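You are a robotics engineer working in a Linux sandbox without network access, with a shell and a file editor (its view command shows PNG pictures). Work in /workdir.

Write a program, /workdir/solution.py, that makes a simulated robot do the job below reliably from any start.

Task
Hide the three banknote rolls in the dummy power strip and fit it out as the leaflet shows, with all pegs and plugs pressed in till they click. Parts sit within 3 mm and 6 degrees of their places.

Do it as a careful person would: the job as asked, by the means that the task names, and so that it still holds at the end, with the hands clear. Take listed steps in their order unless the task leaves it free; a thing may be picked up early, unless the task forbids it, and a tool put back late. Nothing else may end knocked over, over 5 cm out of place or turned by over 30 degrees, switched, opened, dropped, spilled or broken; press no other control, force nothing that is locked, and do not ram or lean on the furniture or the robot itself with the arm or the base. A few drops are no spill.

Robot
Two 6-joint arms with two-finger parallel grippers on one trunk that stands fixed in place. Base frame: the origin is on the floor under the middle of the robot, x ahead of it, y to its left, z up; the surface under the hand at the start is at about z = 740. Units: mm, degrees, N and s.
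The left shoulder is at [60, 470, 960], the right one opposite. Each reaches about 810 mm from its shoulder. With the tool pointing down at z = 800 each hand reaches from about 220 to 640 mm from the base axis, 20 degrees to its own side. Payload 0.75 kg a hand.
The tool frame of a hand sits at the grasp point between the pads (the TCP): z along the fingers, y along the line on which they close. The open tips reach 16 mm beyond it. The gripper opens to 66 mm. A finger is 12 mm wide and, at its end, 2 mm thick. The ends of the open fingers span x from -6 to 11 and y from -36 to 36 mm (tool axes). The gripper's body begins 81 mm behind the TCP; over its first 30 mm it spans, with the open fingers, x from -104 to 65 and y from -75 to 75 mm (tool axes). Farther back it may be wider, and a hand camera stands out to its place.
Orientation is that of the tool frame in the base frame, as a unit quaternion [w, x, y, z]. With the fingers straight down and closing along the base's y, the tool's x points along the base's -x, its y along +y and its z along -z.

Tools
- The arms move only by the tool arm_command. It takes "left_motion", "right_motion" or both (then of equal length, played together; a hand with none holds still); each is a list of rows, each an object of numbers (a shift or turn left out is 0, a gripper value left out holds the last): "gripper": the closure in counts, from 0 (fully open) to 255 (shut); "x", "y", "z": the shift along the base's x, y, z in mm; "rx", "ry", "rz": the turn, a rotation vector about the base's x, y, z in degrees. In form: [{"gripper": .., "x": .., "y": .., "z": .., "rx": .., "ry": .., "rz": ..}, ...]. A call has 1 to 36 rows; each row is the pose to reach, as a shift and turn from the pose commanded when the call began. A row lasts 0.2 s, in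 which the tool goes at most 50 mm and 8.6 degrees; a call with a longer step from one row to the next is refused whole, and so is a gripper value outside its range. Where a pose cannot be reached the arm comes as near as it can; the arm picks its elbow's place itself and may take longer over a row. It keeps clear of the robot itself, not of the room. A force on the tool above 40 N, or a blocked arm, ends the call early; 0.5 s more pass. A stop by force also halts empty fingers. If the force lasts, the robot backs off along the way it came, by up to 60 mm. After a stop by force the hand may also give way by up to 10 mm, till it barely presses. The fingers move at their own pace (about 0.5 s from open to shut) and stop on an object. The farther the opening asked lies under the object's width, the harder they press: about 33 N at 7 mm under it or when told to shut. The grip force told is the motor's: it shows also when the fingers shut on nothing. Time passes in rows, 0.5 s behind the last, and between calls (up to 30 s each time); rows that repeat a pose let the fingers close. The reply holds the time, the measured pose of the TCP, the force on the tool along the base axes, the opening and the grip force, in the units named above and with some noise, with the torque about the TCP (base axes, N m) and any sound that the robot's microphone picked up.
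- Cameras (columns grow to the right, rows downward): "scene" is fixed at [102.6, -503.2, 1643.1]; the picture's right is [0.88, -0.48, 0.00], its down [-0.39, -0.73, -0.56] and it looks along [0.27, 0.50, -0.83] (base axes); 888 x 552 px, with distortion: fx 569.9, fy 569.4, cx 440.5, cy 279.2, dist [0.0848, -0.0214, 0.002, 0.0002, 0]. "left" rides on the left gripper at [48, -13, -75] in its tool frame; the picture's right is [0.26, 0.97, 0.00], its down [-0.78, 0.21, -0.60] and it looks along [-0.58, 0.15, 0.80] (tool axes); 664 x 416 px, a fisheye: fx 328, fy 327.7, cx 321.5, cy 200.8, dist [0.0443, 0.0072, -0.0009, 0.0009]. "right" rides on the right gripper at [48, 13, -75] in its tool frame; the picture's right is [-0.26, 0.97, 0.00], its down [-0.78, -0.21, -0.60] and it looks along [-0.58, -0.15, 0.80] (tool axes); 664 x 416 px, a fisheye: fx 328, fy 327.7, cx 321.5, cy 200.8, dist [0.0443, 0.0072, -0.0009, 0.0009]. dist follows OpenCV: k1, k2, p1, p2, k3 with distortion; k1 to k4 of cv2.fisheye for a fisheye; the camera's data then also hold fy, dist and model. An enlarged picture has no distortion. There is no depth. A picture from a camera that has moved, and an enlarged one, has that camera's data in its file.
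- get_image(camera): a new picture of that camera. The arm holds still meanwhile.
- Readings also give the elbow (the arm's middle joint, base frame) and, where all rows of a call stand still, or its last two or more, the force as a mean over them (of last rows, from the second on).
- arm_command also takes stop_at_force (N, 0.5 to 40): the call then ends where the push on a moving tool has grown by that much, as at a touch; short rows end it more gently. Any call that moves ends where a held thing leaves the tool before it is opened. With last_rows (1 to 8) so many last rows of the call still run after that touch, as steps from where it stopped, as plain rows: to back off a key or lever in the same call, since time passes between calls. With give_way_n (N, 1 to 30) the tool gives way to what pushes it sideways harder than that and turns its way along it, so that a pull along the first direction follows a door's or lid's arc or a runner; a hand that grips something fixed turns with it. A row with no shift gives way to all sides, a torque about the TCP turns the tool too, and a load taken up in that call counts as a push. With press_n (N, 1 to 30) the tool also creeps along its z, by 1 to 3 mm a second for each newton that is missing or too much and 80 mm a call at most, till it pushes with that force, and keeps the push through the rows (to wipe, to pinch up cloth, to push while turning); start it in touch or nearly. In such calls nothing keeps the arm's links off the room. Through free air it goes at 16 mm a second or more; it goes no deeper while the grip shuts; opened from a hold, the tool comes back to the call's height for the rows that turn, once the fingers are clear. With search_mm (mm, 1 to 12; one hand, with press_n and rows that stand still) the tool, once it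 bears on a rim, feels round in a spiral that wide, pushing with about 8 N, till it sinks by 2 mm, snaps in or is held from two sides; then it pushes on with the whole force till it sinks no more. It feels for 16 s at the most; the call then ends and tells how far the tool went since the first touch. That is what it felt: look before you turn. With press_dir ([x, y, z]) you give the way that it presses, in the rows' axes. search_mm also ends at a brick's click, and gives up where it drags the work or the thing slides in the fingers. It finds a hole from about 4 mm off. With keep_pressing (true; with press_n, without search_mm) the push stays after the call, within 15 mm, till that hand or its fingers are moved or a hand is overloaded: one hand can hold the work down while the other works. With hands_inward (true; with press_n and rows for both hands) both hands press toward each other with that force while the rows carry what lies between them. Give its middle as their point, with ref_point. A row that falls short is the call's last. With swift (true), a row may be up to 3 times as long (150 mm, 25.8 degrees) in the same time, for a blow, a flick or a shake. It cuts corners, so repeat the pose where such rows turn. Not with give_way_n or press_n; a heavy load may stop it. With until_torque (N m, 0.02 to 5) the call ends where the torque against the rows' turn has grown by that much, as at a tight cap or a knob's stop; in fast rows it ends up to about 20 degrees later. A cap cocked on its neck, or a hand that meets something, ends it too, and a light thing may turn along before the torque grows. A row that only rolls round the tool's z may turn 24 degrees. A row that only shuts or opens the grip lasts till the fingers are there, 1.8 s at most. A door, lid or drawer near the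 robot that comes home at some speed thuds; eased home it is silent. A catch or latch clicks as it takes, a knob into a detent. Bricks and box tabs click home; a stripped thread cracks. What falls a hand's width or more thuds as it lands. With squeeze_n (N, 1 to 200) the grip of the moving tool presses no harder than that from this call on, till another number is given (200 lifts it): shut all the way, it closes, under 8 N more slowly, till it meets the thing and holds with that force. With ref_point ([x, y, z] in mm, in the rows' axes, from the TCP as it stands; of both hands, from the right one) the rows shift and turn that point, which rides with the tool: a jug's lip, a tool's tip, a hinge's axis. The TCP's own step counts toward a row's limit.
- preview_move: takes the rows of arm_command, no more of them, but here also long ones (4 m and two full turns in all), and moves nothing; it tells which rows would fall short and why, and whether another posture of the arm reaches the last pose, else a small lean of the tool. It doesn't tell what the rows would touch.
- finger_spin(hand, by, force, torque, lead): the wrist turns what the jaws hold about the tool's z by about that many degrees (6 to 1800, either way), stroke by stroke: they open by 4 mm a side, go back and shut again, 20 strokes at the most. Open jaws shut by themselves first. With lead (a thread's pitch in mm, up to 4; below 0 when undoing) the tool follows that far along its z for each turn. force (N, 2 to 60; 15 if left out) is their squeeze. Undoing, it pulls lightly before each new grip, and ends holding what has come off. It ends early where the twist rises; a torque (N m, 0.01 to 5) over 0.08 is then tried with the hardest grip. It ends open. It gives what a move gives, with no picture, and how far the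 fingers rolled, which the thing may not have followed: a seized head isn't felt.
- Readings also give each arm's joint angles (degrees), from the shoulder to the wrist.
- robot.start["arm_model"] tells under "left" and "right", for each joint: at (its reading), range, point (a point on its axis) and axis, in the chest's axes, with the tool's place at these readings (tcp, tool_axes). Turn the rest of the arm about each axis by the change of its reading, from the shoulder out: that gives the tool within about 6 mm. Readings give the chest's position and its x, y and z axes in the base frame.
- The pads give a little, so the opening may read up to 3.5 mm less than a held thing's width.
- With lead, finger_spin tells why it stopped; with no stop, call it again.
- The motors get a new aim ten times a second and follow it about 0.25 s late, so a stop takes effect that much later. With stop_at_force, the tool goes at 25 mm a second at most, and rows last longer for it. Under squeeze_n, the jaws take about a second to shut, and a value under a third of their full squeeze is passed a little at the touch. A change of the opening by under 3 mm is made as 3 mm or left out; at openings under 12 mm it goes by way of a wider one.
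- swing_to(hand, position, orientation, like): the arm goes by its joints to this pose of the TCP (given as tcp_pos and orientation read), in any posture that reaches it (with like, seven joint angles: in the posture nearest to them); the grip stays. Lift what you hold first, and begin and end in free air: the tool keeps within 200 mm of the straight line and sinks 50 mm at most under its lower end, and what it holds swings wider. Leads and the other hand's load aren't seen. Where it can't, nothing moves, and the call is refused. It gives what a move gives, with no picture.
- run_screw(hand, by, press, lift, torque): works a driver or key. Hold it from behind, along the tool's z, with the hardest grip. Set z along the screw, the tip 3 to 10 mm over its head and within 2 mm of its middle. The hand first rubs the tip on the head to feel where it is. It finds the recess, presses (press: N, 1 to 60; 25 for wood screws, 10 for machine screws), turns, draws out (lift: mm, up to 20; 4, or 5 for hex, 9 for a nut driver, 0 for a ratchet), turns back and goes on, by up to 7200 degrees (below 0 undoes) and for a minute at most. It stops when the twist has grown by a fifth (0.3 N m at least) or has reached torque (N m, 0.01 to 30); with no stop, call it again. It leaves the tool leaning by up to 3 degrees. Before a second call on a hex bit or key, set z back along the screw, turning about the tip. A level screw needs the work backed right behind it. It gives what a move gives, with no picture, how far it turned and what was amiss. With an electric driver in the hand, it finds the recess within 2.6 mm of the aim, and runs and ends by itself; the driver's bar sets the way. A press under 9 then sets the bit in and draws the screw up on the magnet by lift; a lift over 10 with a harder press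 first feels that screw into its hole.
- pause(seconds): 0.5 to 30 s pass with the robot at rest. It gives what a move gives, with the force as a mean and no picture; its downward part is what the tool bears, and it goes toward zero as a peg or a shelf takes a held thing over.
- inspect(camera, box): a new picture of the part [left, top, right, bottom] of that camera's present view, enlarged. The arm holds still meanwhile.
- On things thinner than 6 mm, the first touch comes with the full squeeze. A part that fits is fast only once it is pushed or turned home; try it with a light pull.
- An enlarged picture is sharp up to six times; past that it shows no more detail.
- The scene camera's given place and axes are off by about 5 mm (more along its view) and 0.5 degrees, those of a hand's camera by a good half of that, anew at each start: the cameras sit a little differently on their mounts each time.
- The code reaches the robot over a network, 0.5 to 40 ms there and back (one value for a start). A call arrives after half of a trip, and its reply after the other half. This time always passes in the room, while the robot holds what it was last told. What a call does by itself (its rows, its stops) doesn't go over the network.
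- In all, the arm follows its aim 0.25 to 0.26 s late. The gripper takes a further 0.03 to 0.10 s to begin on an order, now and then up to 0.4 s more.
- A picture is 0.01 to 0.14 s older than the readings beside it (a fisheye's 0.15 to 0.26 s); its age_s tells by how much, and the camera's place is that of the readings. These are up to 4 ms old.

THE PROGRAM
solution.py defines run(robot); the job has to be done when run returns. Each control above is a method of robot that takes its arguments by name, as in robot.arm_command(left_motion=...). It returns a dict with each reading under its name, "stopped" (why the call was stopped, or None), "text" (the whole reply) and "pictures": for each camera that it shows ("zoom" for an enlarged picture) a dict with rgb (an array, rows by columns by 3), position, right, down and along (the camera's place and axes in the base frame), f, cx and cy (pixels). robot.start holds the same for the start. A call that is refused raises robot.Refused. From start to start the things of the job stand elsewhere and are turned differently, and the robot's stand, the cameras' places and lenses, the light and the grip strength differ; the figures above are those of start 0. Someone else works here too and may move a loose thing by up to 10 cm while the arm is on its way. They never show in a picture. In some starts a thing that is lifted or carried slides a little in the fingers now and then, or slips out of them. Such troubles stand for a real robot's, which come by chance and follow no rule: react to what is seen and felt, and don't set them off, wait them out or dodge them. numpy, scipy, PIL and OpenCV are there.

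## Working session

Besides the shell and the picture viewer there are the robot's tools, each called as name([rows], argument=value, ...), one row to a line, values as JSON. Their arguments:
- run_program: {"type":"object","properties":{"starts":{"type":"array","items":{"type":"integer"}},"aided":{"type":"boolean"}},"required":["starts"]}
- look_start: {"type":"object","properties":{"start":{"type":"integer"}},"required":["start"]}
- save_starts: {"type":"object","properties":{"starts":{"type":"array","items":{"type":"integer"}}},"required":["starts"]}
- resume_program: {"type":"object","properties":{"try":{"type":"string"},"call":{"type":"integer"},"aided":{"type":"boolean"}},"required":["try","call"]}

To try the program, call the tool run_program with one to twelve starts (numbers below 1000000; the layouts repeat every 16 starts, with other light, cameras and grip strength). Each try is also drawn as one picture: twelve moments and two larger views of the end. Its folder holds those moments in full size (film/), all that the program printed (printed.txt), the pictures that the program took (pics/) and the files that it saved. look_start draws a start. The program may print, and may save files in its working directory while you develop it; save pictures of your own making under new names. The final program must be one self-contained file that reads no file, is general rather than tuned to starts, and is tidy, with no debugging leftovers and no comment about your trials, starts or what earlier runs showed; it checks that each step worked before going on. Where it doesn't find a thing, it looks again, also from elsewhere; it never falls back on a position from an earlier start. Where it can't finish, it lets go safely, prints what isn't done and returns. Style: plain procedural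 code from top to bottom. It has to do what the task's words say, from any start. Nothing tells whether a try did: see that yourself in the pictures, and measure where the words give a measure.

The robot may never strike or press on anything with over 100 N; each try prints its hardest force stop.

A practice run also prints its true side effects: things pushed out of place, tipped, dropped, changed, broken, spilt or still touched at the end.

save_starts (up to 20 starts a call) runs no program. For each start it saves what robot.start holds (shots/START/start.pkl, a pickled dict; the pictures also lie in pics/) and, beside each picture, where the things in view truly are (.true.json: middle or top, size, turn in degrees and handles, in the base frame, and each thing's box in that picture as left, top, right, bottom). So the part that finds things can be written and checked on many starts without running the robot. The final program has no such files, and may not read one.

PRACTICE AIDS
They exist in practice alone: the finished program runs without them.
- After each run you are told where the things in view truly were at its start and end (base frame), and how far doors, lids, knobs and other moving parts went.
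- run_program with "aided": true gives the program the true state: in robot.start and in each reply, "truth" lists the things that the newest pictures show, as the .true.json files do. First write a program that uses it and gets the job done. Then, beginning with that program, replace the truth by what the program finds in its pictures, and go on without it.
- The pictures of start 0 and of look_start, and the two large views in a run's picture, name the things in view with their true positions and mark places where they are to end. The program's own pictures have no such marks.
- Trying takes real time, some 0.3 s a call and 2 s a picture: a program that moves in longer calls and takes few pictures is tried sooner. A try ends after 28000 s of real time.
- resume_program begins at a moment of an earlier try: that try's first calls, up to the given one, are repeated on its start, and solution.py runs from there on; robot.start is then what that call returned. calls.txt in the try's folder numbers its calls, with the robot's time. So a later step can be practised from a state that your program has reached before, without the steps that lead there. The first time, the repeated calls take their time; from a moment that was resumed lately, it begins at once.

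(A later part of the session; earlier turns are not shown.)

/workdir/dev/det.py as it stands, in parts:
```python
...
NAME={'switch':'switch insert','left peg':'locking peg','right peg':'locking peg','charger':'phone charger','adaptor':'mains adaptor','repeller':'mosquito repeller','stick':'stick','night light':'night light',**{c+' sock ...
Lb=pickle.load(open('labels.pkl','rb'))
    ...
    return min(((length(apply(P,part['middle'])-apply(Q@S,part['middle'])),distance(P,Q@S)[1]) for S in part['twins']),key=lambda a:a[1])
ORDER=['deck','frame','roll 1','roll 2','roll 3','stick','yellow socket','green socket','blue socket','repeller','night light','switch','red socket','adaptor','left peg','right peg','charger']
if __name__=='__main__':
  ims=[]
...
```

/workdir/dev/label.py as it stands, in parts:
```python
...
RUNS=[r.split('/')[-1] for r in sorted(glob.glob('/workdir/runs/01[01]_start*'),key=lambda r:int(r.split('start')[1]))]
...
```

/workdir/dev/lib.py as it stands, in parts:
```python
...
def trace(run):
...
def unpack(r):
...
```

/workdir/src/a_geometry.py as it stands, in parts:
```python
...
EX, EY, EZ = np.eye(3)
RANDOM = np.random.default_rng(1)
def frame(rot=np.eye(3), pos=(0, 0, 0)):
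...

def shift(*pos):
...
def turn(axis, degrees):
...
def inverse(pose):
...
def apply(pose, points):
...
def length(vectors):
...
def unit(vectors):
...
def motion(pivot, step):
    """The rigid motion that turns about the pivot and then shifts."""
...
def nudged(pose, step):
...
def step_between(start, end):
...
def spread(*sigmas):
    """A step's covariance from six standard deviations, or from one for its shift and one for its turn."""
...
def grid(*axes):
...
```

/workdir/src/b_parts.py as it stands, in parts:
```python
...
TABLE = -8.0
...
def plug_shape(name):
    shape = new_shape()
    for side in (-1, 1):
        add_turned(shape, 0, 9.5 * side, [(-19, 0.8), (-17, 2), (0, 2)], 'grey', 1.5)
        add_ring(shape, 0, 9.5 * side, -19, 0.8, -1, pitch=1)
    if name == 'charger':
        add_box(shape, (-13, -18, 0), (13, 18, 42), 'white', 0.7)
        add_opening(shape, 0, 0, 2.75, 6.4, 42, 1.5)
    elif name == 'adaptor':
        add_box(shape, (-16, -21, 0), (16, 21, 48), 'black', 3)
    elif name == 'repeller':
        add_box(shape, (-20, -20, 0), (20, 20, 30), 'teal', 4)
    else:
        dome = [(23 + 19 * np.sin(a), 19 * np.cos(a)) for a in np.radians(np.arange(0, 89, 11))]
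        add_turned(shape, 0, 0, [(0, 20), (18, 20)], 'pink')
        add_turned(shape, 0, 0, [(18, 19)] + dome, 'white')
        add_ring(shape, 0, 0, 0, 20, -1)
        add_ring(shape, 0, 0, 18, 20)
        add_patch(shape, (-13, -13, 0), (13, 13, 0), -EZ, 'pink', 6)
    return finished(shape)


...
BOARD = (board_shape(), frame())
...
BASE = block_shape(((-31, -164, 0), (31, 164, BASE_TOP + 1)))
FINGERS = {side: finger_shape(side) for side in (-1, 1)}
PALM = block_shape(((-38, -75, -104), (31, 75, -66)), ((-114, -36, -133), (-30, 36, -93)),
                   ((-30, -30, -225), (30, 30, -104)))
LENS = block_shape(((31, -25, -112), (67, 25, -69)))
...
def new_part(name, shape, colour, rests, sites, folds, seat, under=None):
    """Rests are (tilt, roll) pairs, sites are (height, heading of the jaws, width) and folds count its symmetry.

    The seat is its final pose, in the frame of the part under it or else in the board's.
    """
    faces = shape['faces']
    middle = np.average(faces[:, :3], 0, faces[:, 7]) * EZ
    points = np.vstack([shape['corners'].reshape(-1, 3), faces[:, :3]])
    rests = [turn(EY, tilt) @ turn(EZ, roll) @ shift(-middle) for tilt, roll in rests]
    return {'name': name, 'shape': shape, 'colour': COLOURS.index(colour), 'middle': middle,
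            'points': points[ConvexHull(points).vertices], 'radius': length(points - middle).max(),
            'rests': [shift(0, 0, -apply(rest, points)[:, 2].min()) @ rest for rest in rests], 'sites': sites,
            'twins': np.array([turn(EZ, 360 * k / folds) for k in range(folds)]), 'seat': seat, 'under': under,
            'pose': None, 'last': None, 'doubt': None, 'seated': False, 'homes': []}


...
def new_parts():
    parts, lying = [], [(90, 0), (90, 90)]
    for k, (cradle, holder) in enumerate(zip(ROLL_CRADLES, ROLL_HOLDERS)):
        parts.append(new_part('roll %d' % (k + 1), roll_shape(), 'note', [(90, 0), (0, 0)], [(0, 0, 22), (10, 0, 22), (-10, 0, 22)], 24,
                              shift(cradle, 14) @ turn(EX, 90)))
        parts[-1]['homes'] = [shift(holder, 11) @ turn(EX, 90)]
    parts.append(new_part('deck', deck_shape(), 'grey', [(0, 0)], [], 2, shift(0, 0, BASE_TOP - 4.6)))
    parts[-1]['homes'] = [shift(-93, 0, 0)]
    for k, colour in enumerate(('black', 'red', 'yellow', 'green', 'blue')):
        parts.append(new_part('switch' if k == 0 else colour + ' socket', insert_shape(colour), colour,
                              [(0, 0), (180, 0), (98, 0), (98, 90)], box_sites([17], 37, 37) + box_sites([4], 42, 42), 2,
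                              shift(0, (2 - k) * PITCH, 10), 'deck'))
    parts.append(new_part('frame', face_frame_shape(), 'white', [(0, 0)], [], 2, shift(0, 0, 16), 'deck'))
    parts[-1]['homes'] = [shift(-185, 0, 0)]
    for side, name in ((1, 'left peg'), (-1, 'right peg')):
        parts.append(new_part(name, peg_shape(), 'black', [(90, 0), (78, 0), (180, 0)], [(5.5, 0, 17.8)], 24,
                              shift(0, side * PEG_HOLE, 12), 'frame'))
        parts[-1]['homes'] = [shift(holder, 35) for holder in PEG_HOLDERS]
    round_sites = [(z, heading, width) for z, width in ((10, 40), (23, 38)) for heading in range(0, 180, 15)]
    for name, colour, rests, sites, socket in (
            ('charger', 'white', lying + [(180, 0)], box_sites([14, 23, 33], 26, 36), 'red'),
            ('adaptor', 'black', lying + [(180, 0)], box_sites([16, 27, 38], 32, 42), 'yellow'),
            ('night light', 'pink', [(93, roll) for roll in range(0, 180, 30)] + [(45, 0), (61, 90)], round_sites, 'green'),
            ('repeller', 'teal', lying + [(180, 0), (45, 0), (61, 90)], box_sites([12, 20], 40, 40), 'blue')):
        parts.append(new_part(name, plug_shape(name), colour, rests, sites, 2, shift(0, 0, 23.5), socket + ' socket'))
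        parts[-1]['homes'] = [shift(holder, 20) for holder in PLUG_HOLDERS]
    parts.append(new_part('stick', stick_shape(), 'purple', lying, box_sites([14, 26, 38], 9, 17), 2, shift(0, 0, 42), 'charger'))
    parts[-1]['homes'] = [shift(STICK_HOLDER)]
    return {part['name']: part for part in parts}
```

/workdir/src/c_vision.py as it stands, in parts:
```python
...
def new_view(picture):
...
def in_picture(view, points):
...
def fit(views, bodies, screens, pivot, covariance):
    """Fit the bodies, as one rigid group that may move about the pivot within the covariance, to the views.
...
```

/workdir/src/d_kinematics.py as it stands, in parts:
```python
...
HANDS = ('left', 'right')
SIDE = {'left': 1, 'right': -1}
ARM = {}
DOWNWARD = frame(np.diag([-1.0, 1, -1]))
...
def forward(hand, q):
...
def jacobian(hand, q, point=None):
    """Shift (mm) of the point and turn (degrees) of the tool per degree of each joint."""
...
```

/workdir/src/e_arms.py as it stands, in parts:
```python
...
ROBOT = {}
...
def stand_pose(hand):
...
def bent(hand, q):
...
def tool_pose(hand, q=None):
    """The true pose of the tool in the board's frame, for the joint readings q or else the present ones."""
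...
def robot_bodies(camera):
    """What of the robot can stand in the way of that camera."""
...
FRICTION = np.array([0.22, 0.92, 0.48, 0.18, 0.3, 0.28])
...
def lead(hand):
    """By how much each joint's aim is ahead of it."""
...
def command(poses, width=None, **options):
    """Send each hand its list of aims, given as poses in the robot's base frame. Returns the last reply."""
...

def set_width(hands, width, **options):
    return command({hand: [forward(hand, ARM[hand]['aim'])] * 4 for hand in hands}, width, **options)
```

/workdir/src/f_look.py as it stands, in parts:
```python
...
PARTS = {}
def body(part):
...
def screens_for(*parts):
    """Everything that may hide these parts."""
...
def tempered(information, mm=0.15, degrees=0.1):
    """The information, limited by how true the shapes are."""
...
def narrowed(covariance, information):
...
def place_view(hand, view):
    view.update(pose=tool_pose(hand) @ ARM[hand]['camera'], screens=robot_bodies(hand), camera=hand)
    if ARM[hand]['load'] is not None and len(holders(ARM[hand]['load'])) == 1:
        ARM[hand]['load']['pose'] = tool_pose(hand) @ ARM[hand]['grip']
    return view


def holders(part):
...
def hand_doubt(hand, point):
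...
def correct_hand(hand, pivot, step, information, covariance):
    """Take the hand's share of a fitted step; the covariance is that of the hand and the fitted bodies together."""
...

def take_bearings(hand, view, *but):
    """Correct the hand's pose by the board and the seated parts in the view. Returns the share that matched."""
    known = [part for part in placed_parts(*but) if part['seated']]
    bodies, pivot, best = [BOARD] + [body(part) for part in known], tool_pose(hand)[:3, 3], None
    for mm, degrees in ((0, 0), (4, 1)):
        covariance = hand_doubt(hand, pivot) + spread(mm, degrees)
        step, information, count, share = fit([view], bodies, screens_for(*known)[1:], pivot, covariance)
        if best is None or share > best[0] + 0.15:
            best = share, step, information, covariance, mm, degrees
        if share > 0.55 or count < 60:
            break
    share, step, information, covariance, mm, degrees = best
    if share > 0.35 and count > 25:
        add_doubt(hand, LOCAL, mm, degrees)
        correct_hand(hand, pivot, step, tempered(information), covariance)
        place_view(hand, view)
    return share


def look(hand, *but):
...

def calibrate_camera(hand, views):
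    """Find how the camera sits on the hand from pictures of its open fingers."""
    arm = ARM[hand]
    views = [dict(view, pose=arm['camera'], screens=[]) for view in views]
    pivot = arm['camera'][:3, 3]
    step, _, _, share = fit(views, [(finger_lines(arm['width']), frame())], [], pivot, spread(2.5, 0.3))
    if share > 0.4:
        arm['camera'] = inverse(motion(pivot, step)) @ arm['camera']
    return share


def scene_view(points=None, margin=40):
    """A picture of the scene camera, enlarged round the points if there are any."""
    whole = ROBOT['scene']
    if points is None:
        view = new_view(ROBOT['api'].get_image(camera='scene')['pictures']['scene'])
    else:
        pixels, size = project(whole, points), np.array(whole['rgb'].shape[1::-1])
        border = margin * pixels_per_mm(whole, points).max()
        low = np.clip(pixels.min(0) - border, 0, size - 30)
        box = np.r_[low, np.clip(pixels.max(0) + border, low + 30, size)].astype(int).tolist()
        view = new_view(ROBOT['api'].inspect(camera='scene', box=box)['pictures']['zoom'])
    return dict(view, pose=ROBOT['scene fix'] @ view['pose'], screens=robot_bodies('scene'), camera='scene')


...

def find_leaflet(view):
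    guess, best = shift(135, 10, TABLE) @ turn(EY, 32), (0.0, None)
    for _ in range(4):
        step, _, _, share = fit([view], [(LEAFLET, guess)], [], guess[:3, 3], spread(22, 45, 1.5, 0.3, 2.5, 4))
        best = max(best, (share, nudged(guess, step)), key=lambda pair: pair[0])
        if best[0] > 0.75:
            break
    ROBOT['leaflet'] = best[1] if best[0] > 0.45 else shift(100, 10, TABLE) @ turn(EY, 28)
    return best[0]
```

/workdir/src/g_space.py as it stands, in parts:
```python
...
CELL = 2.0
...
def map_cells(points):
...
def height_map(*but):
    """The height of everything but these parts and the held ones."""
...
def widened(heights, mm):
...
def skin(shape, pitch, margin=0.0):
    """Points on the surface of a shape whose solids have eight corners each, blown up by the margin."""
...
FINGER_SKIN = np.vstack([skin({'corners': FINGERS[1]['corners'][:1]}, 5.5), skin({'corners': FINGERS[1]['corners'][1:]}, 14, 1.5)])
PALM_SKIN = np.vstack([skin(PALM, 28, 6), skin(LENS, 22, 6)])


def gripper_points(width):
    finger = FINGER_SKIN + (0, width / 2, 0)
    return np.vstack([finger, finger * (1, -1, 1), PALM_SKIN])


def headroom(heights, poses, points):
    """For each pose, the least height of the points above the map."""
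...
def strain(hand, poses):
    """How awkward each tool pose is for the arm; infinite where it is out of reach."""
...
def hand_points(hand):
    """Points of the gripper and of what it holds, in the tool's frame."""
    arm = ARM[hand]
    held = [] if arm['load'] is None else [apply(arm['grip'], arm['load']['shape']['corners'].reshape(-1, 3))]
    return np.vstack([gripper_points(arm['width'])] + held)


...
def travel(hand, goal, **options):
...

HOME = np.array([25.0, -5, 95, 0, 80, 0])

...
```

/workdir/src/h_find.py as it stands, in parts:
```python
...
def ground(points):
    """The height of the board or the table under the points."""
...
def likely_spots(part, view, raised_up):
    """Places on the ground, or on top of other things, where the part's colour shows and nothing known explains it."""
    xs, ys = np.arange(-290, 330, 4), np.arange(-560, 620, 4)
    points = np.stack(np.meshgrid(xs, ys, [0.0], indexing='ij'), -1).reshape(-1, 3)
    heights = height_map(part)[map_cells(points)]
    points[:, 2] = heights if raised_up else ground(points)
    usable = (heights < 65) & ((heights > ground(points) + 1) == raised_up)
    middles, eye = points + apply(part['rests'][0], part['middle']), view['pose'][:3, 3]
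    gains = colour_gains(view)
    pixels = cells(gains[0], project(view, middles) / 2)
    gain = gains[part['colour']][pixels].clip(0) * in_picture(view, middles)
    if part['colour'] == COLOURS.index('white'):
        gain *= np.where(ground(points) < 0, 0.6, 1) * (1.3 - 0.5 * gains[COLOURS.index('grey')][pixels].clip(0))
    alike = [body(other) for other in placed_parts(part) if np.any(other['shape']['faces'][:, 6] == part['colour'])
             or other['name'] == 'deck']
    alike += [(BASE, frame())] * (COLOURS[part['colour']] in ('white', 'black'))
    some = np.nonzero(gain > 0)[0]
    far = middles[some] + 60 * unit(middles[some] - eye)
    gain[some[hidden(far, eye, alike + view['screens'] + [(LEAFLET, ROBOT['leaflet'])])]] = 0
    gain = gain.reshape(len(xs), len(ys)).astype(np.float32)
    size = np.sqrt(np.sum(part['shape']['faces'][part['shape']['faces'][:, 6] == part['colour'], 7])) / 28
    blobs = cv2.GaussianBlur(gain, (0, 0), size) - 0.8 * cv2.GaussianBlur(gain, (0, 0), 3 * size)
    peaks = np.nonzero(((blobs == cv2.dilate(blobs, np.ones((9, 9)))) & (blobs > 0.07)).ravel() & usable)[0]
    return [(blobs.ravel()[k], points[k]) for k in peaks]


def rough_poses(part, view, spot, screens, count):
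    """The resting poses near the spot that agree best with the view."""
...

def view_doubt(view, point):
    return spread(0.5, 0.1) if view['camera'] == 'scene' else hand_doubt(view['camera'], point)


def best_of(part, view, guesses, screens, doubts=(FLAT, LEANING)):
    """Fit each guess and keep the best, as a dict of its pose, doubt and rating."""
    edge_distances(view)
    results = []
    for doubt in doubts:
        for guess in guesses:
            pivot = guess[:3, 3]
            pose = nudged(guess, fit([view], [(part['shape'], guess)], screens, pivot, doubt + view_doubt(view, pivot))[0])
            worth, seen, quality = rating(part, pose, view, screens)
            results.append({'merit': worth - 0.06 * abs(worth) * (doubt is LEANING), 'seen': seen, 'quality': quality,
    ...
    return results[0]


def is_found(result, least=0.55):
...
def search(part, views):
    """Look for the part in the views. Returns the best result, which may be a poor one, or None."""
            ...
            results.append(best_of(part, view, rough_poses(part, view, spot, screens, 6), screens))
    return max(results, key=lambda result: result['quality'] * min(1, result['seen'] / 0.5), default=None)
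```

View /workdir/dev/v.png

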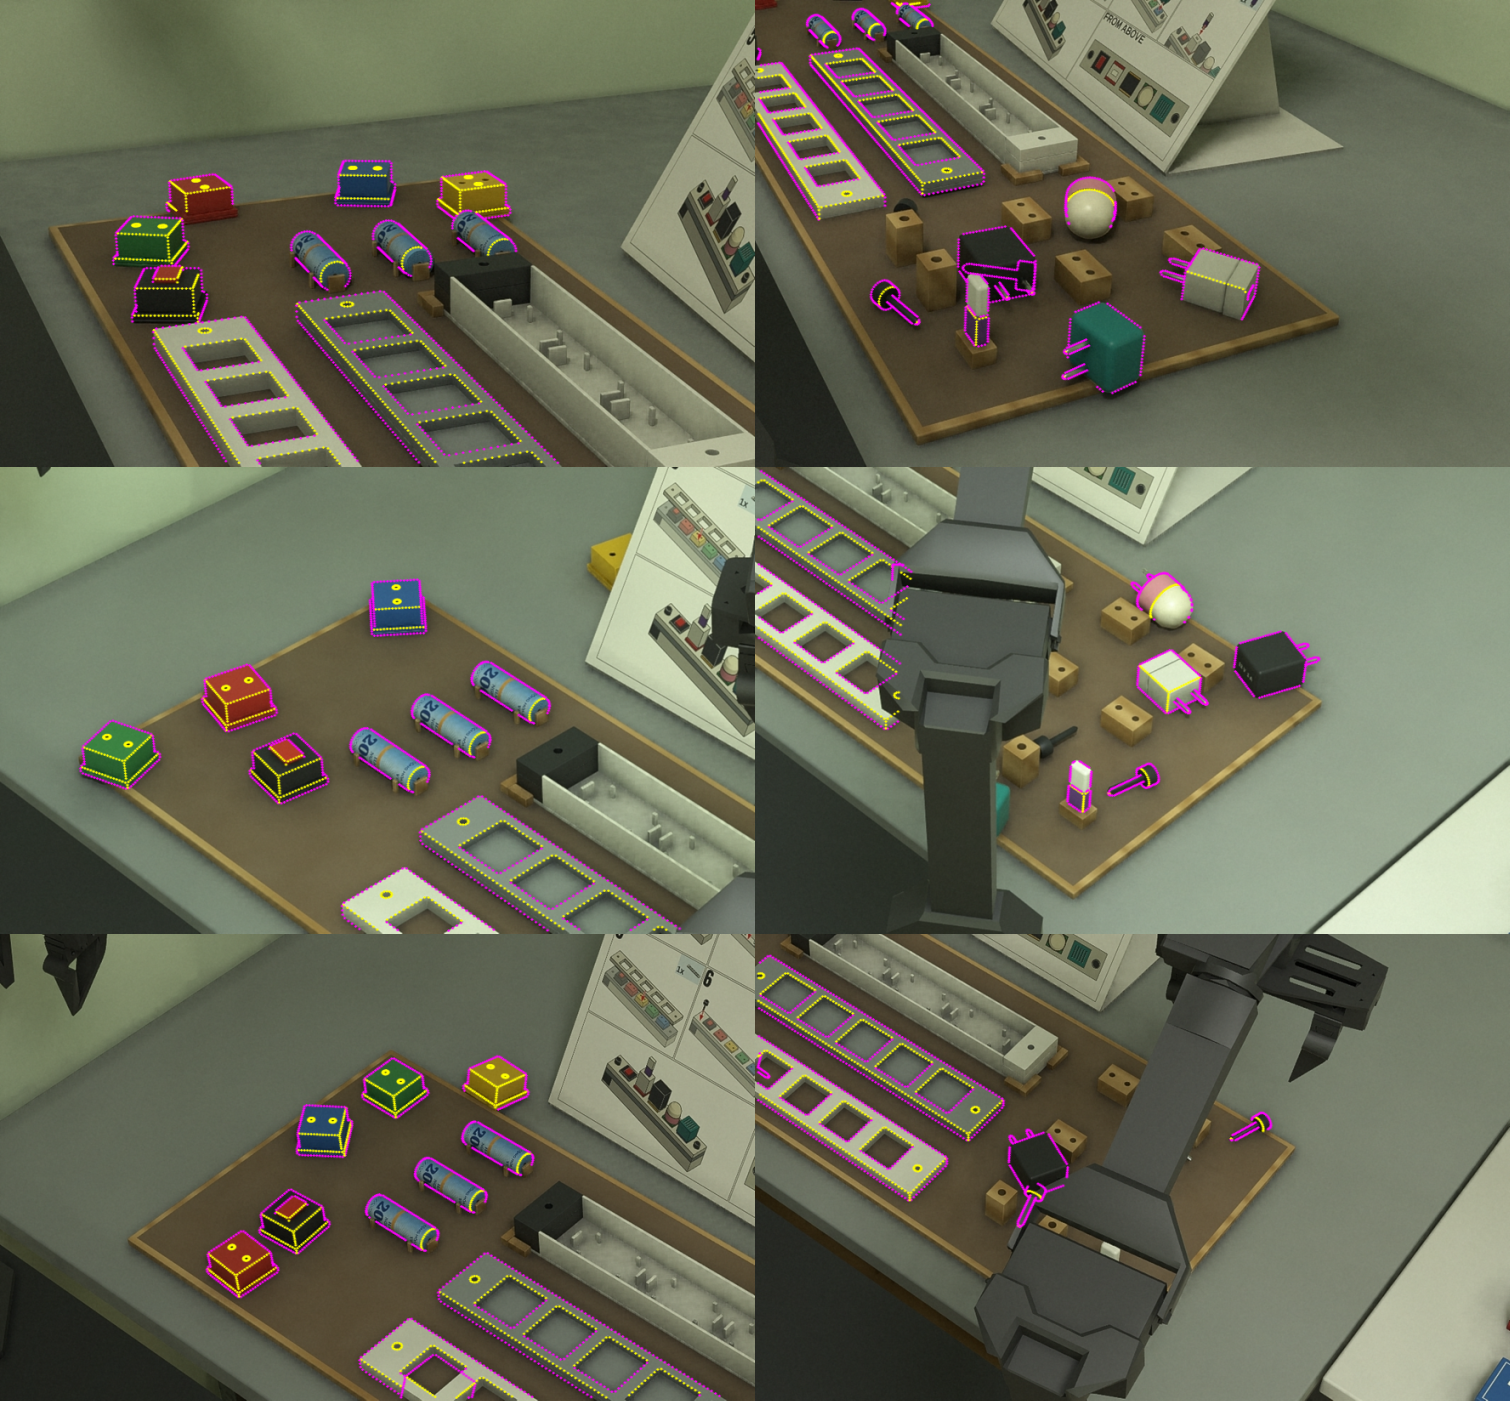

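```bash
cd /workdir; python3 - <<'E'
s=open('src/g_space.py').read()
a=s.index("HOME = np.array")
s=s[:a]+'''HOME = np.array([25.0, -15, 100, 0, 85, 0])


def park(hand):
    if length(ARM[hand]['joints'] - HOME) > 5:
        travel(hand, tool_pose(hand, HOME))


def other(hand):
    return HANDS[1 - HANDS.index(hand)]


def viewpoint(hand, point, gap, direction=EZ):
    """A free pose from which the hand's camera looks at the point from about that direction, and its cost."""
    poses = np.array([shift(point) @ turn(EZ, yaw) @ turn(EY, -tilt) @ DOWNWARD for yaw in range(0, 360, 20) for tilt in range(-50, 51, 10)])
    poses = np.concatenate([poses @ shift(5, 0, -gap - more) for more in (0, 40, 90, 150)])
    cameras = poses[:, :3, :3] @ ARM[hand]['camera'][:3, 3] + poses[:, :3, 3]
    costs = strain(hand, poses) + 4 * (1 - unit(cameras - point) @ direction) + length(cameras - point) / 150
    costs[headroom(widened(height_map(), 14), poses, gripper_points(66)) < 25] = np.inf
    return costs.min(), hand, poses[np.argmin(costs)]
'''
s=s.replace('''def gripper_points(width):
    finger = FINGER_SKIN + (0, width / 2, 0)
    return np.vstack([finger, finger * (1, -1, 1), PALM_SKIN])
''','''def gripper_points(width, rough=False):
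    finger, palm = (FINGERS[1]['corners'][:, :8].reshape(-1, 3), PALM_CORNERS) if rough else (FINGER_SKIN, PALM_SKIN)
    finger = finger + (0, width / 2, 0)
    return np.vstack([finger, finger * (1, -1, 1), palm])
''')
s=s.replace("PALM_SKIN = np.vstack([skin(PALM, 28, 6), skin(LENS, 22, 6)])","PALM_SKIN = np.vstack([skin(PALM, 30, 6), skin(LENS, 24, 6)])\nPALM_CORNERS = np.vstack([skin(PALM, 200, 6), skin(LENS, 200, 6)])")
s=s.replace("apply(arm['grip'], arm['load']['shape']['corners'].reshape(-1, 3))","apply(arm['grip'], np.vstack([arm['load']['points'], arm['load']['shape']['faces'][:, :3]]))")
open('src/g_space.py','w').write(s)

s=open('src/f_look.py').read()
a=s.index("def scene_view("); 
s=s[:a]+'''def find_board(picture):
    """Place the robot's base frame and the leaflet in the board's frame by a picture of the scene camera."""
    view, best = new_view(picture), None
    camera, bodies = view['pose'], [BOARD, (PARTS['deck']['shape'], PARTS['deck']['homes'][0])]
    for _ in range(5):
        ROBOT['stand'] = stand = shift(-528, -50, -748)
        for covariance in (spread(60, 60, 6, 0.6, 0.6, 1.5), spread(2, 0.3)):
            view['pose'] = stand @ camera
            step, _, _, share = fit([view], bodies, [], np.zeros(3), covariance)
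            ROBOT['stand'] = stand = inverse(motion(np.zeros(3), step)) @ stand
            view['screens'] = robot_bodies('scene')
        if best is None or share > best[0]:
            best = share, stand, view['screens']
        if share > 0.65:
            break
        view['screens'] = []
    share, stand, view['screens'] = best
    view['pose'] = stand @ camera
    ROBOT['stand'] = motion(view['pose'][:3, 3], np.r_[0, 0, 0, step_between(stand, frame())[3:5], 0]) @ stand
    find_leaflet(view)
    ROBOT.pop('heights', None)
    return share > 0.5


'''+s[s.index("def find_leaflet"):]
s=s.replace("""    ROBOT['leaflet'] = best[1] if best[0] > 0.45 else shift(100, 10, TABLE) @ turn(EY, 28)
    return best[0]
""","""    ROBOT['leaflet'] = best[1] if best[0] > 0.45 else shift(100, 10, TABLE) @ turn(EY, 28)
""")
s=s.replace('''    if ARM[hand]['load'] is not None and len(holders(ARM[hand]['load'])) == 1:''','''    if ARM[hand]['load'] is not None:''')
s=s.replace("def calibrate_camera(",'''def observe(part, view):
    """Sharpen the pose of a lying part, and of the hand whose view it is."""
    hand, pivot = view['camera'], part['pose'][:3, 3]
    doubt = part['doubt'] + spread(0.3, 0.3, 0.1, 0.1, 0.1, 0.5)
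    covariance = doubt + hand_doubt(hand, pivot)
    step, information, _, _ = fit([view], [body(part)], screens_for(part), pivot, covariance)
    seen, information = inverse(view['pose']) @ nudged(part['pose'], step), tempered(information, 0.2, 0.3)
    correct_hand(hand, pivot, step, information, covariance)
    part['pose'] = place_view(hand, view)['pose'] @ seen
    part['doubt'] = doubt - doubt @ information @ np.linalg.inv(np.eye(6) + covariance @ information) @ doubt


def observe_grip(view, doubt):
    """Sharpen the pose of the held part in the hand whose view it is, after adding this doubt (in tool axes)."""
    arm = ARM[view['camera']]
    part, tool = arm['load'], tool_pose(view['camera'])
    axes, pivot = np.kron(np.eye(2), tool[:3, :3]), apply(tool, PINCH)
    covariance = axes @ (arm['grip doubt'] + doubt) @ axes.T
    step, information, _, share = fit([view], [(part['shape'], tool @ arm['grip'])], screens_for(part), pivot, covariance)
    return share, inverse(tool) @ motion(pivot, step) @ tool @ arm['grip'], axes.T @ narrowed(covariance, tempered(information, 0.2, 0.3)) @ axes


def calibrate_camera(''')
open('src/f_look.py','w').write(s)

s=open('src/b_parts.py').read()
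s=s.replace("FINGERS = {","PINCH = np.array([4.3, 0, 12])\nFINGERS = {")
open('src/b_parts.py','w').write(s)

s=open('src/e_arms.py').read()
s=s.replace("def set_width(",'''def nudge(goals, spots):
    """Bring a spot of each tool (in its own frame) to where it is at the goal, by a pure shift of the aim.

    Small turns of the aim are not followed well, so the shift is solved from how the joints take up their play.
    """
    poses = {}
    for hand, goal in goals.items():
        q, ahead, spot = ARM[hand]['joints'], lead(hand), apply(tool_pose(hand), spots[hand])
        wanted = apply(goal, spots[hand]) - spot
        slopes = jacobian(hand, bent(hand, q), apply(inverse(stand_pose(hand)), spot))[:3]
        turns = np.linalg.inv(jacobian(hand, ARM[hand]['aim']))[:, :3]
        offset = np.zeros(3)
        for _ in range(150):
            after = ahead + turns @ offset
            offset += 0.5 * (wanted - slopes @ (after - after.clip(-FRICTION, FRICTION))) - 1e-3 * offset
        offset *= min(1, 40 / (length(offset) + 1e-6))
        poses[hand] = [shift(share * offset) @ forward(hand, ARM[hand]['aim']) for share in (0.5, 0.8, 0.95, 1, 1)]
    return not command(poses)['stopped']


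def settle(goals, spots, tolerance, tries=4):
    """Nudge the spots until each is within the tolerance of its goal. Returns the largest miss."""
    for left in range(tries, -1, -1):
        misses = {hand: length(apply(goal, spots[hand]) - apply(tool_pose(hand), spots[hand])) for hand, goal in goals.items()}
        off = {hand: goal for hand, goal in goals.items() if misses[hand] > tolerance}
        if not off or not left or not nudge(off, spots):
            return max(misses.values())


def set_width(''')
open('src/e_arms.py','w').write(s)

s=open('src/h_find.py').read()
s=s.replace('''def view_doubt(view, point):
    return spread(0.5, 0.1) if view['camera'] == 'scene' else hand_doubt(view['camera'], point)


''','').replace("doubt + view_doubt(view, pivot)","doubt + view['doubt']")
s=s.replace('''    gain = gains[part['colour']][pixels].clip(0) * in_picture(view, middles)
''','''    gain = gains[part['colour']][pixels].clip(0) * in_picture(view, middles) * (length(middles - eye) < 420)
''')
s=s.replace('''    return max(results, key=lambda result: result['quality'] * min(1, result['seen'] / 0.5), default=None)
''','''    return max(results, key=lambda result: result['quality'] * min(1, result['seen'] / 0.5), default=None)


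def adopt(part, result):
    """Take the result as the part's pose, in the one of its look-alike turns that is nearest to the last pose."""
    twins = list(part['twins']) + [turn(EX, 180) @ twin for twin in part['twins'] if part['name'].startswith('roll')]
    last = next(pose for pose in [part['last']] + part['homes'] + [frame()] if pose is not None)
    part['pose'] = part['last'] = max((result['pose'] @ twin for twin in twins), key=lambda pose: np.sum(pose[:3, :3] * last[:3, :3]))
    part['doubt'] = result['doubt']


def lose(part):
    part.update(last=part['last'] if part['pose'] is None else part['pose'], pose=None, seated=False)


def look_at(point, gap, direction=EZ, hands=HANDS):
    """A view of the point by the hand that is better placed for it, or None if neither gets there."""
    cost, hand, pose = min((viewpoint(hand, point, gap, direction) for hand in hands), key=lambda choice: choice[0])
    if cost == np.inf:
        return None
    clear_for(hand, pose)
    travel(hand, pose, width=66)
    return look(hand)


def clear_for(hand, pose):
    """Park the other hand unless it is far from where this one goes."""
    there = tool_pose(other(hand))[:3, 3]
    if SIDE[hand] * (pose[1, 3] - there[1]) < 380 or SIDE[hand] * (tool_pose(hand)[1, 3] - there[1]) < 380:
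        park(other(hand))


SURVEY = [(x, side * y, 10) for side in (1, -1) for x, y in ((-100, 90), (-160, 310), (-10, 330), (130, 290))] + [(110, -120, 10)]


def look_for(parts, spots):
    """Look down at one spot after another until all the parts are found."""
    views = []
    for spot in spots:
        view = look_at(np.array(spot, float), 150)
        views += [view] if view else []
        for part in parts:
            result = search(part, [view]) if view and part['pose'] is None else None
            if is_found(result, 0.75) and result['seen'] > 0.5:
                adopt(part, result)
        if all(part['pose'] is not None for part in parts):
            return
    for part in parts:
        result = search(part, views) if part['pose'] is None else None
        if is_found(result):
            adopt(part, result)


def locate(part):
    """Make sure of the part's pose from close by, and look for it if it has gone. Returns whether it is found."""
    for attempt in range(4):
        if part['pose'] is None:
            near = np.zeros(3) if part['last'] is None else part['last'][:3, 3]
            look_for([part], [near * (1, 1, 0)] + sorted(SURVEY, key=lambda spot: length(spot - near)))
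        if part['pose'] is None:
            return False
        middle, axis = apply(part['pose'], part['middle']), part['pose'][:3, 2]
        slant = 0.6 * axis * (1, 1, 0) + 0.3 * attempt * unit(RANDOM.normal(size=3)) * (1, 1, 0)
        view = look_at(middle, 75 if part['sites'] else 150, unit(EZ - slant))
        if view is None:
            continue
        screens, guesses = screens_for(part), [part['pose']]
        if part['sites']:
            floor = ground(middle) if apply(part['pose'], part['points'])[:, 2].min() < 4 else apply(part['pose'], part['points'])[:, 2].min()
            guesses += rough_poses(part, view, np.r_[middle[:2], floor], screens, 6)
        result = best_of(part, view, guesses, screens)
        if not is_found(result, 0.6):
            lose(part)
            result = search(part, [view])
        if is_found(result, 0.6):
            adopt(part, result)
            observe(part, view)
            if length(apply(part['pose'], part['middle']) - middle) < 25:
                return True
    return part['pose'] is not None
''')
open('src/h_find.py','w').write(s)
s=open('src/f_look.py').read()
s=s.replace('''    take_bearings(hand, view, *but)
    return view
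''','''    take_bearings(hand, view, *but)
    view['doubt'] = hand_doubt(hand, apply(view['pose'], (0, 0, 150)))
    return view
''')
open('src/f_look.py','w').write(s)
E
cat > src/i_plan.py <<'E'


# ---------------------------------------------------------------- choosing grasps
# A grasp is the tool's pose in the part's frame. Where no one grasp serves both to take a part and to seat it,
# the part is put down on the way, turned or within the other hand's reach, and taken anew.

ROOMS = (0, 2, 4, 8)
ROOM_COSTS = np.array([1.6, 0.7, 0.25, 0, np.inf])
RELAY_COST = 1.2


def grasps_of(part):
    """The grasps (by kind and by the part's look-alike turns), their widths and their costs."""
    if 'grasps' not in part:
        found = []
        for (height, heading, width), angle in itertools.product(part['sites'], range(0, 360, 10)):
            grasp = shift(0, 0, height) @ turn(EZ, heading - 90) @ turn(EY, angle) @ DOWNWARD @ shift(-PINCH)
            points = apply(grasp, gripper_points(width + 3))
            points = points[length(points - part['middle']) < part['radius']]
            if not np.any(np.all(part['shape']['planes'] @ np.c_[points, np.ones(len(points))].T < 0, 1)):
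                found.append((part['twins'] @ grasp, width, abs(height - part['middle'][2]) / 60))
        part['grasps'] = [np.array(column) for column in zip(*found)]
    return part['grasps']


def room_maps(*but):
    heights = height_map(*but)
    return [widened(heights, room) for room in ROOMS]


def tool_costs(hand, tools, widths, maps, rough=False, drop=0.0):
    """For tool poses and the widths held: their costs, the room round the fingers and the height needed above them.

    With a drop, the tool may stay that much higher.
    """
    costs, grades, lifts = np.full(tools.shape[:-2], np.inf), np.full(tools.shape[:-2], -1), np.zeros(tools.shape[:-2])
    upright = (tools[..., 2, 2] < -0.4) & (np.abs(tools[..., 2, 1]) < 0.55)
    costs[upright] = strain(hand, tools[upright]) + 1.2 * (1 + tools[upright][:, 2, 2]) + 3 * tools[upright][:, 2, 1] ** 2
    for width in np.unique(widths):
        points, chosen = gripper_points(width + 4, rough), np.isfinite(costs) & (widths == width)
        for grade, heights in enumerate(maps):
            lift = np.zeros(costs.shape)
            lift[chosen] = np.maximum(0, 1.2 - headroom(heights, tools[chosen], points))
            chosen &= lift <= drop
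            better = chosen & (ROOM_COSTS[grade] + 0.2 * lift < ROOM_COSTS[grades] + 0.2 * lifts)
            grades[better], lifts[better] = grade, lift[better]
    return costs + ROOM_COSTS[grades] + 0.2 * lifts, np.take(ROOMS, grades), lifts


def seat_pose(part):
    return part['seat'] if part['under'] is None else PARTS[part['under']]['pose'] @ part['seat']


def seat_costs(part, hand, grasps, widths, maps):
    tools = seat_pose(part) @ grasps
    costs, rooms, lifts = tool_costs(hand, tools, widths, maps, drop=14 if part['name'].startswith('roll') else 0)
    sight = unit(tools[..., :3, :3] @ (ARM[hand]['camera'][:3, 3] - PINCH))
    return costs + 0.8 * (1 - sight[..., 2]), rooms, lifts


def relay_poses(part, heights):
    """Poses in which the part can be put down on the way."""
    if part['name'].startswith('roll'):
        return np.array([PARTS['deck']['pose'] @ shift(0, y, 16) @ turn(EZ, yaw) @ part['rests'][0]
                         for y in range(-135, 136, 54) for yaw in range(0, 360, 180)])
    points = grid(np.arange(-200, 60, 10), np.arange(-380, 381, 10), [0])
    free = cv2.distanceTransform((heights == 0).astype(np.uint8), cv2.DIST_L2, 5)[map_cells(points)] * CELL
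    costs = length(points[:, :2] - ROBOT['stand'][:2, 3] - (380, 0)) - 3 * np.minimum(free, 55)
    costs[free < part['radius'] + 4] = np.inf
    spots = []
    while len(spots) < 6 and np.isfinite(costs.min()):
        spots.append(points[np.argmin(costs)])
        costs[length(points - spots[-1]) < 75] = np.inf
    rests = [rest for rest in part['rests'] if min(abs(rest[2, 2]), 1 - abs(rest[2, 2])) < 0.15]
    return np.array([shift(spot) @ turn(EZ, yaw) @ rest for spot in spots for rest in rests for yaw in range(0, 360, 30)]).reshape(-1, 4, 4)


def relay_plan(part, maps, to_seat):
    """The relay poses, the cost of going on from each, and each hand's cost of going on with each kind of grasp."""
    grasps, widths, own = grasps_of(part)
    relays = relay_poses(part, maps[0]).astype(np.float32)
    there = {hand: np.concatenate([tool_costs(hand, some[:, None, None] @ grasps.astype(np.float32), widths[:, None], maps[2:3], True)[0].min(-1)
                                   for some in np.array_split(relays, 6)]) - ROOM_COSTS[0] for hand in HANDS}
    holding = to_seat
    for _ in range(3):
        onward = RELAY_COST + np.min([there[hand] + own + holding[hand] for hand in HANDS], (0, 2))
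        holding = {hand: np.minimum(to_seat[hand], np.min(there[hand] + onward[:, None], 0, initial=np.inf)) for hand in HANDS}
    return relays, onward, holding


def choose_grasp(part):
    """The hand, grasp, width and finger room with which to take the part, and the relays; None if there is no way."""
    (grasps, widths, own), maps = grasps_of(part), room_maps(part)
    to_seat = {hand: seat_costs(part, hand, grasps, widths[:, None], maps)[0].min(1) for hand in HANDS}
    to_take = {hand: tool_costs(hand, part['pose'] @ grasps, widths[:, None], maps) for hand in HANDS}
    relays, onward, holding = relay_plan(part, maps, to_seat)
    totals = np.array([to_take[hand][0] + (own + holding[hand])[:, None] for hand in HANDS])
    totals += part['setbacks'] * RANDOM.uniform(0, 0.4, totals.shape)
    k, kind, twin = np.unravel_index(np.argmin(totals), totals.shape)
    if totals.min() == np.inf:
        return None
    return {'hand': HANDS[k], 'grasp': grasps[kind, twin], 'width': widths[kind], 'room': to_take[HANDS[k]][1][kind, twin],
            'relays': relays, 'onward': onward, 'cost': totals.min()}


def choose_place(part, plan):
    """Where to put the held part: its pose, whether that is its seat, the finger room and the height to let go from."""
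    hand, maps, width = plan['hand'], room_maps(), np.array(plan['width'])
    grasps = part['twins'] @ inverse(ARM[hand]['grip'])
    seat = seat_costs(part, hand, grasps, width, maps)
    relay = tool_costs(hand, plan['relays'][:, None] @ grasps, width, maps, drop=2)
    costs, rooms, lifts = (np.vstack([a, b]) for a, b in zip(seat, relay))
    costs += np.r_[0, np.minimum(plan['onward'], 50)][:, None]
    k, twin = np.unravel_index(np.argmin(costs), costs.shape)
    if costs.min() == np.inf:
        return None
    pose = (seat_pose(part) if k == 0 else plan['relays'][k - 1]) @ part['twins'][twin]
    return {'pose': pose, 'seat': k == 0, 'twin': part['twins'][twin], 'room': rooms[k, twin], 'lift': lifts[k, twin], 'cost': costs.min()}
E
sed -i "s/'pose': None, 'last': None, 'doubt': None, 'seated': False, 'homes': \[\]}/'pose': None, 'last': None, 'doubt': None, 'seated': False, 'homes': [], 'setbacks': 0}/" src/b_parts.py
cat > dev/plan.py <<'E'
from det import *
STEPS=[['roll 1','roll 2','roll 3'],['deck'],['switch','red socket','yellow socket','green socket','blue socket'],['frame'],['left peg','right peg'],['night light','repeller','adaptor','charger'],['stick']]
def load_layout(run):
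    R=trace(run); unpack(R[-1]); PARTS.clear(); PARTS.update(new_parts()); used=set()
    for n,p in PARTS.items():
        xs=[i for i,x in enumerate(Lb) if x['run']==run and x['name']==NAME.get(n) and i not in used]
        if xs: used.add(xs[0]); p['pose']=Lb[xs[0]]['pose']
        elif n in NAME: print('missing',n)
        else: p['pose']=p['homes'][0]
def desc(T): return '%.0f%s'%(np.degrees(np.arccos(-T[2,2])),'^' if T[2,0]>.1 else '_' if T[2,0]<-.1 else '')
if __name__=='__main__':
  for run in [r for r in RUNS if len(sys.argv)<2 or r.split('start')[1] in sys.argv[1].split(',')]:
    load_layout(run); o=[]; t=time.time()
    for n in sum(STEPS,[]):
        p=PARTS[n]
        if p['pose'] is None: continue
        if p['sites']:
            s=''
            for k in range(4):
                pl=choose_grasp(p)
                if pl is None: s+=' NOPLAN'; break
                if k==0: s='%.1f'%pl['cost']
                h=pl['hand']; s+=' %s%s/%d'%(h[0].upper(),desc(p['pose']@pl['grasp']),pl['room']); ARM[h].update(load=p,grip=inverse(pl['grasp'])); pc=choose_place(p,pl); ARM[h]['load']=None
                if pc is None: s+=' NOPLACE'; break
                p['pose']=pc['pose']; s+='>%s/%d'%(desc(p['pose']@pl['grasp']),pc['room'])+('+%.0f'%pc['lift'] if pc['lift']>.5 else '')
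                if pc['seat']: break
            o.append(n.replace(' socket','').replace(' ','')[:6]+' '+s)
        p['pose']=seat_pose(p); p['seated']=True
    print(run[9:],(-ROBOT['stand'][:2,3]).round(-1),'%.0fs'%(time.time()-t),' | '.join(o),flush=True)
E
cd dev; export OMP_NUM_THREADS=1 OPENBLAS_NUM_THREADS=1; (python3 plan.py 0,2,3 > a.txt 2>&1 & python3 plan.py 9,13,5 > b.txt 2>&1; wait); cat a.txt b.txt
```

```text
0 [470.   0.] 3s roll1 1.9 L0/8>0/2+4 | roll2 3.1 L20^/8>20^/2+9 | roll3 3.5 L10^/8>10^/8 R0/8>0/2+4 | switch 0.3 L0/8>0/8 | red 0.5 L10^/8>10^/8 | yellow 0.7 L9^/8>20^/8 | green 1.3 L30^/4>30^/8 | blue 2.1 L10^/8>10^/8 R10_/8>10_/8 | leftpe  NOPLAN | rightp  NOPLAN | nightl 0.4 R12_/8>10_/8 | repell 1.5 R39_/8>50^/8 | adapto 2.9 R10^/8>10^/8 R50_/8>40^/8 | charge 8.2 R10^/4>10^/8 R40^/8>50_/8 L50_/8>40^/8 L40_/8>50^/8 | stick 1.0 R40^/8>40^/8
2 [480. 100.] 3s roll1 1.7 L0/8>0/2+4 | roll2 1.8 L0/8>0/2+4 | roll3 2.8 L10^/8>10^/2+6 | switch 0.3 L10^/8>10^/8 | red 0.4 L2/8>0/8 | yellow 0.3 L1/8>0/8 | green 0.5 L9^/8>10^/8 | blue 0.7 L20^/8>20^/8 | leftpe  NOPLAN | rightp  NOPLAN | nightl 1.8 R43_/8>50^/8 | repell 1.7 R40^/8>50_/8 | adapto 3.7 R19_/4>20_/8 L40_/8>50^/8 | charge 7.6 R10^/8>10^/8 R40_/8>50^/4 R50_/8>40^/8 L50_/8>40^/8 | stick 3.6 R40^/8>50_/8 L40_/8>50^/8
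3 [570.   0.] 3s roll1 4.2 L30^/8>30^/2+12 | roll2  NOPLAN | roll3 6.3 L10^/8>18^/8 R30^/8>30^/2+12 | switch 0.6 L20^/8>20^/8 | red 1.4 L30^/8>30^/8 | yellow  NOPLAN | green 3.6 L21^/8>20^/8 R40^/8>40^/8 | blue 2.9 L20_/8>20_/8 R30^/8>30^/8 | leftpe  NOPLAN | rightp  NOPLAN | nightl 3.7 R22^/8>16^/8 R53_/8>40^/8 | repell 3.4 R30^/2>60_/8 | adapto 2.0 R30_/8>60^/8 | charge 8.2 R20_/8>20_/8 R40_/8>50^/8 R50_/8>40^/8 L30_/8>60^/8 | stick 3.8 R50^/8>40_/8 L40_/8>50^/8
5 [530.  50.] 3s roll1 2.0 L0/8>0/2+4 | roll2 3.2 L20^/8>20^/2+9 | roll3 5.2 L10^/8>10^/8 R20^/8>20^/2+9 | switch 0.4 L1/8>0/8 | red 0.5 L10^/8>10^/8 | yellow  NOPLAN | green 1.4 L31^/8>30^/8 | blue 2.4 L10_/8>10_/8 R20^/8>20^/8 | leftpe  NOPLAN | rightp  NOPLAN | nightl 4.7 R40^/4>36^/8 R43_/8>50^/8 | repell 2.6 R1/8>0/8 R50_/4>40^/8 | adapto 2.2 R31_/8>60^/8 | charge  NOPLAN | stick 3.6 R40^/8>50_/8 L40_/8>50^/8
9 [570. 100.] 3s roll1 2.5 L0/8>0/2+4 | roll2 4.0 L30^/8>30^/2+12 | roll3  NOPLAN | switch 0.4 L9^/8>10^/8 | red 0.6 L21^/8>20^/8 | yellow  NOPLAN | green 2.8 L29^/8>30^/0 | blue  NOPLAN | leftpe  NOPLAN | rightp  NOPLAN | nightl 6.0 R39^/0>36^/8 L53_/8>40^/8 | repell 7.4 R50_/8>40^/8 L50_/8>40^/8 R30_/8>60^/2 | adapto 3.3 R19_/8>20_/8 L40_/8>50^/8 | charge  NOPLAN | stick 3.7 R50^/8>40_/8 L40_/8>50^/8
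13 [510.   0.] 3s roll1 2.5 L10_/8>10_/2+6 | roll2 4.0 L30^/8>30^/2+12 | roll3 4.5 L10^/8>18^/8 R10^/8>10^/2+6 | switch 0.4 L9^/8>10^/8 | red 0.6 L20^/8>20^/8 | yellow 1.2 L16_/8>30_/8 | green 2.5 L8^/8>10^/8 R20^/8>20^/8 | blue 2.2 L11_/8>10_/8 R10_/8>10_/8 | leftpe  NOPLAN | rightp  NOPLAN | nightl 1.4 R48_/8>40^/8 | repell 2.6 R3/8>0/8 R50_/8>40^/8 | adapto 2.0 R40_/8>50^/8 | charge 6.3 R41_/8>50^/8 R50_/8>40^/8 L30_/8>60^/8 | stick 1.9 R50^/8>50^/8
```

```bash
cd /workdir; python3 - <<'E'
s=open('src/g_space.py').read()
s=s.replace("skin(PALM, 30, 6), skin(LENS, 24, 6)","skin(PALM, 30, 4), skin(LENS, 24, 3)").replace("skin(PALM, 200, 6), skin(LENS, 200, 6)","skin(PALM, 200, 4), skin(LENS, 200, 3)")
open('src/g_space.py','w').write(s)
s=open('src/i_plan.py').read()
s=s.replace("    tools = seat_pose(part) @ grasps\n","    tools = shift(0, 0, 10 if part['name'].endswith('peg') else 0) @ seat_pose(part) @ grasps\n")
s=s.replace("RELAY_COST = 1.2","RELAY_COST = 1.5")
open('src/i_plan.py','w').write(s)
s=open('dev/plan.py').read()
s=s.replace("'adaptor','charger']","'charger','adaptor']")
s=s.replace("if pl is None: s+=' NOPLAN'; break","""if pl is None:
                    G,W,own=grasps_of(p); maps=room_maps(p)
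                    s+=' NOPLAN seat%s take%s'%([int(np.isfinite(seat_costs(p,h,G,W[:,None],maps)[0]).sum()) for h in HANDS],[int(np.isfinite(tool_costs(h,p['pose']@G,W[:,None],maps)[0]).sum()) for h in HANDS]); break""")
open('dev/plan.py','w').write(s)
E
cd dev; export OMP_NUM_THREADS=1 OPENBLAS_NUM_THREADS=1; (python3 plan.py 0,1,2,3,4,5,6 > a.txt 2>&1 & python3 plan.py 7,9,10,11,13,14,15 > b.txt 2>&1; wait); cat a.txt b.txt | python3 -c "
import sys
for l in sys.stdin:
    p=l.strip().split(' | '); print(p[0].split('roll')[0],' | '.join(x for x in p[1:] if 'NO' in x or x.count('>')>2 or '/0' in x or 'pe ' in x))"
```

```text
0 [470.   0.] 3s  leftpe 3.0 R1/8>0/8 L40_/8>50^/8
1 [520.  50.] 4s  leftpe  NOPLAN seat[208, 0] take[0, 0] | rightp 3.1 R31_/0>60^/8
2 [480. 100.] 3s  leftpe 1.7 L39_/8>50^/8 | rightp  NOPLAN seat[40, 148] take[0, 0]
3 [570.   0.] 3s  roll2  NOPLAN seat[0, 0] take[83, 0] | yellow  NOPLAN seat[0, 0] take[7, 0] | leftpe 3.2 R2/8>0/8 L40_/8>50^/8
4 [580.  -0.] 3s  roll2  NOPLAN seat[0, 0] take[77, 0] | yellow  NOPLAN seat[0, 0] take[6, 0] | leftpe  NOPLAN seat[108, 0] take[0, 0]
5 [530.  50.] 3s  yellow  NOPLAN seat[11, 0] take[0, 0] | leftpe 3.1 R1/8>0/8 L30_/8>60^/8 | charge  NOPLAN seat[73, 0] take[0, 0] | adapto 3.8 R31_/8>60^/0
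6 [520.  50.] 4s  yellow 2.5 L18_/8>30_/0 | leftpe 3.2 R12_/8>0/8 L40_/8>50^/8 | charge  NOPLAN seat[80, 0] take[0, 0]
7 [540.  50.] 4s  leftpe 3.4 R1/4>0/8 L40_/8>50^/8 | rightp 4.8 R2/0>10^/8 R40_/8>50^/8
9 [570. 100.] 3s  roll3  NOPLAN seat[0, 0] take[101, 0] | yellow  NOPLAN seat[10, 0] take[0, 0] | green 2.8 L29^/8>30^/0 | blue  NOPLAN seat[0, 0] take[34, 0] | leftpe 3.3 R0/8>0/8 L40_/8>50^/8 | nightl 6.3 R39^/0>36^/8 L53_/8>40^/8 | repell 8.0 R50_/8>40^/8 L50_/8>40^/8 R30_/8>60^/2 | charge  NOPLAN seat[72, 0] take[0, 0]
10 [580.   0.] 3s  roll2  NOPLAN seat[0, 0] take[81, 0] | yellow  NOPLAN seat[0, 0] take[3, 0] | leftpe  NOPLAN seat[112, 0] take[0, 0] | nightl  NOPLAN seat[21, 112] take[0, 0] | charge  NOPLAN seat[42, 0] take[0, 0]
11 [540.  50.] 4s  leftpe 3.7 R15/4>0/8 L30_/8>60^/8
13 [510.   0.] 3s  leftpe  NOPLAN seat[184, 0] take[0, 0] | rightp  NOPLAN seat[0, 168] take[0, 0]
14 [580.   0.] 4s  roll2  NOPLAN seat[0, 0] take[84, 0] | yellow  NOPLAN seat[0, 0] take[27, 0] | leftpe 3.3 R2/8>0/8 L40_/8>50^/8 | adapto 4.0 R29_/2>60^/0
15 [530.  50.] 3s  yellow  NOPLAN seat[12, 0] take[0, 0] | leftpe 3.2 R2/8>0/8 L40_/8>50^/8 | rightp  NOPLAN seat[10, 114] take[0, 0]
```

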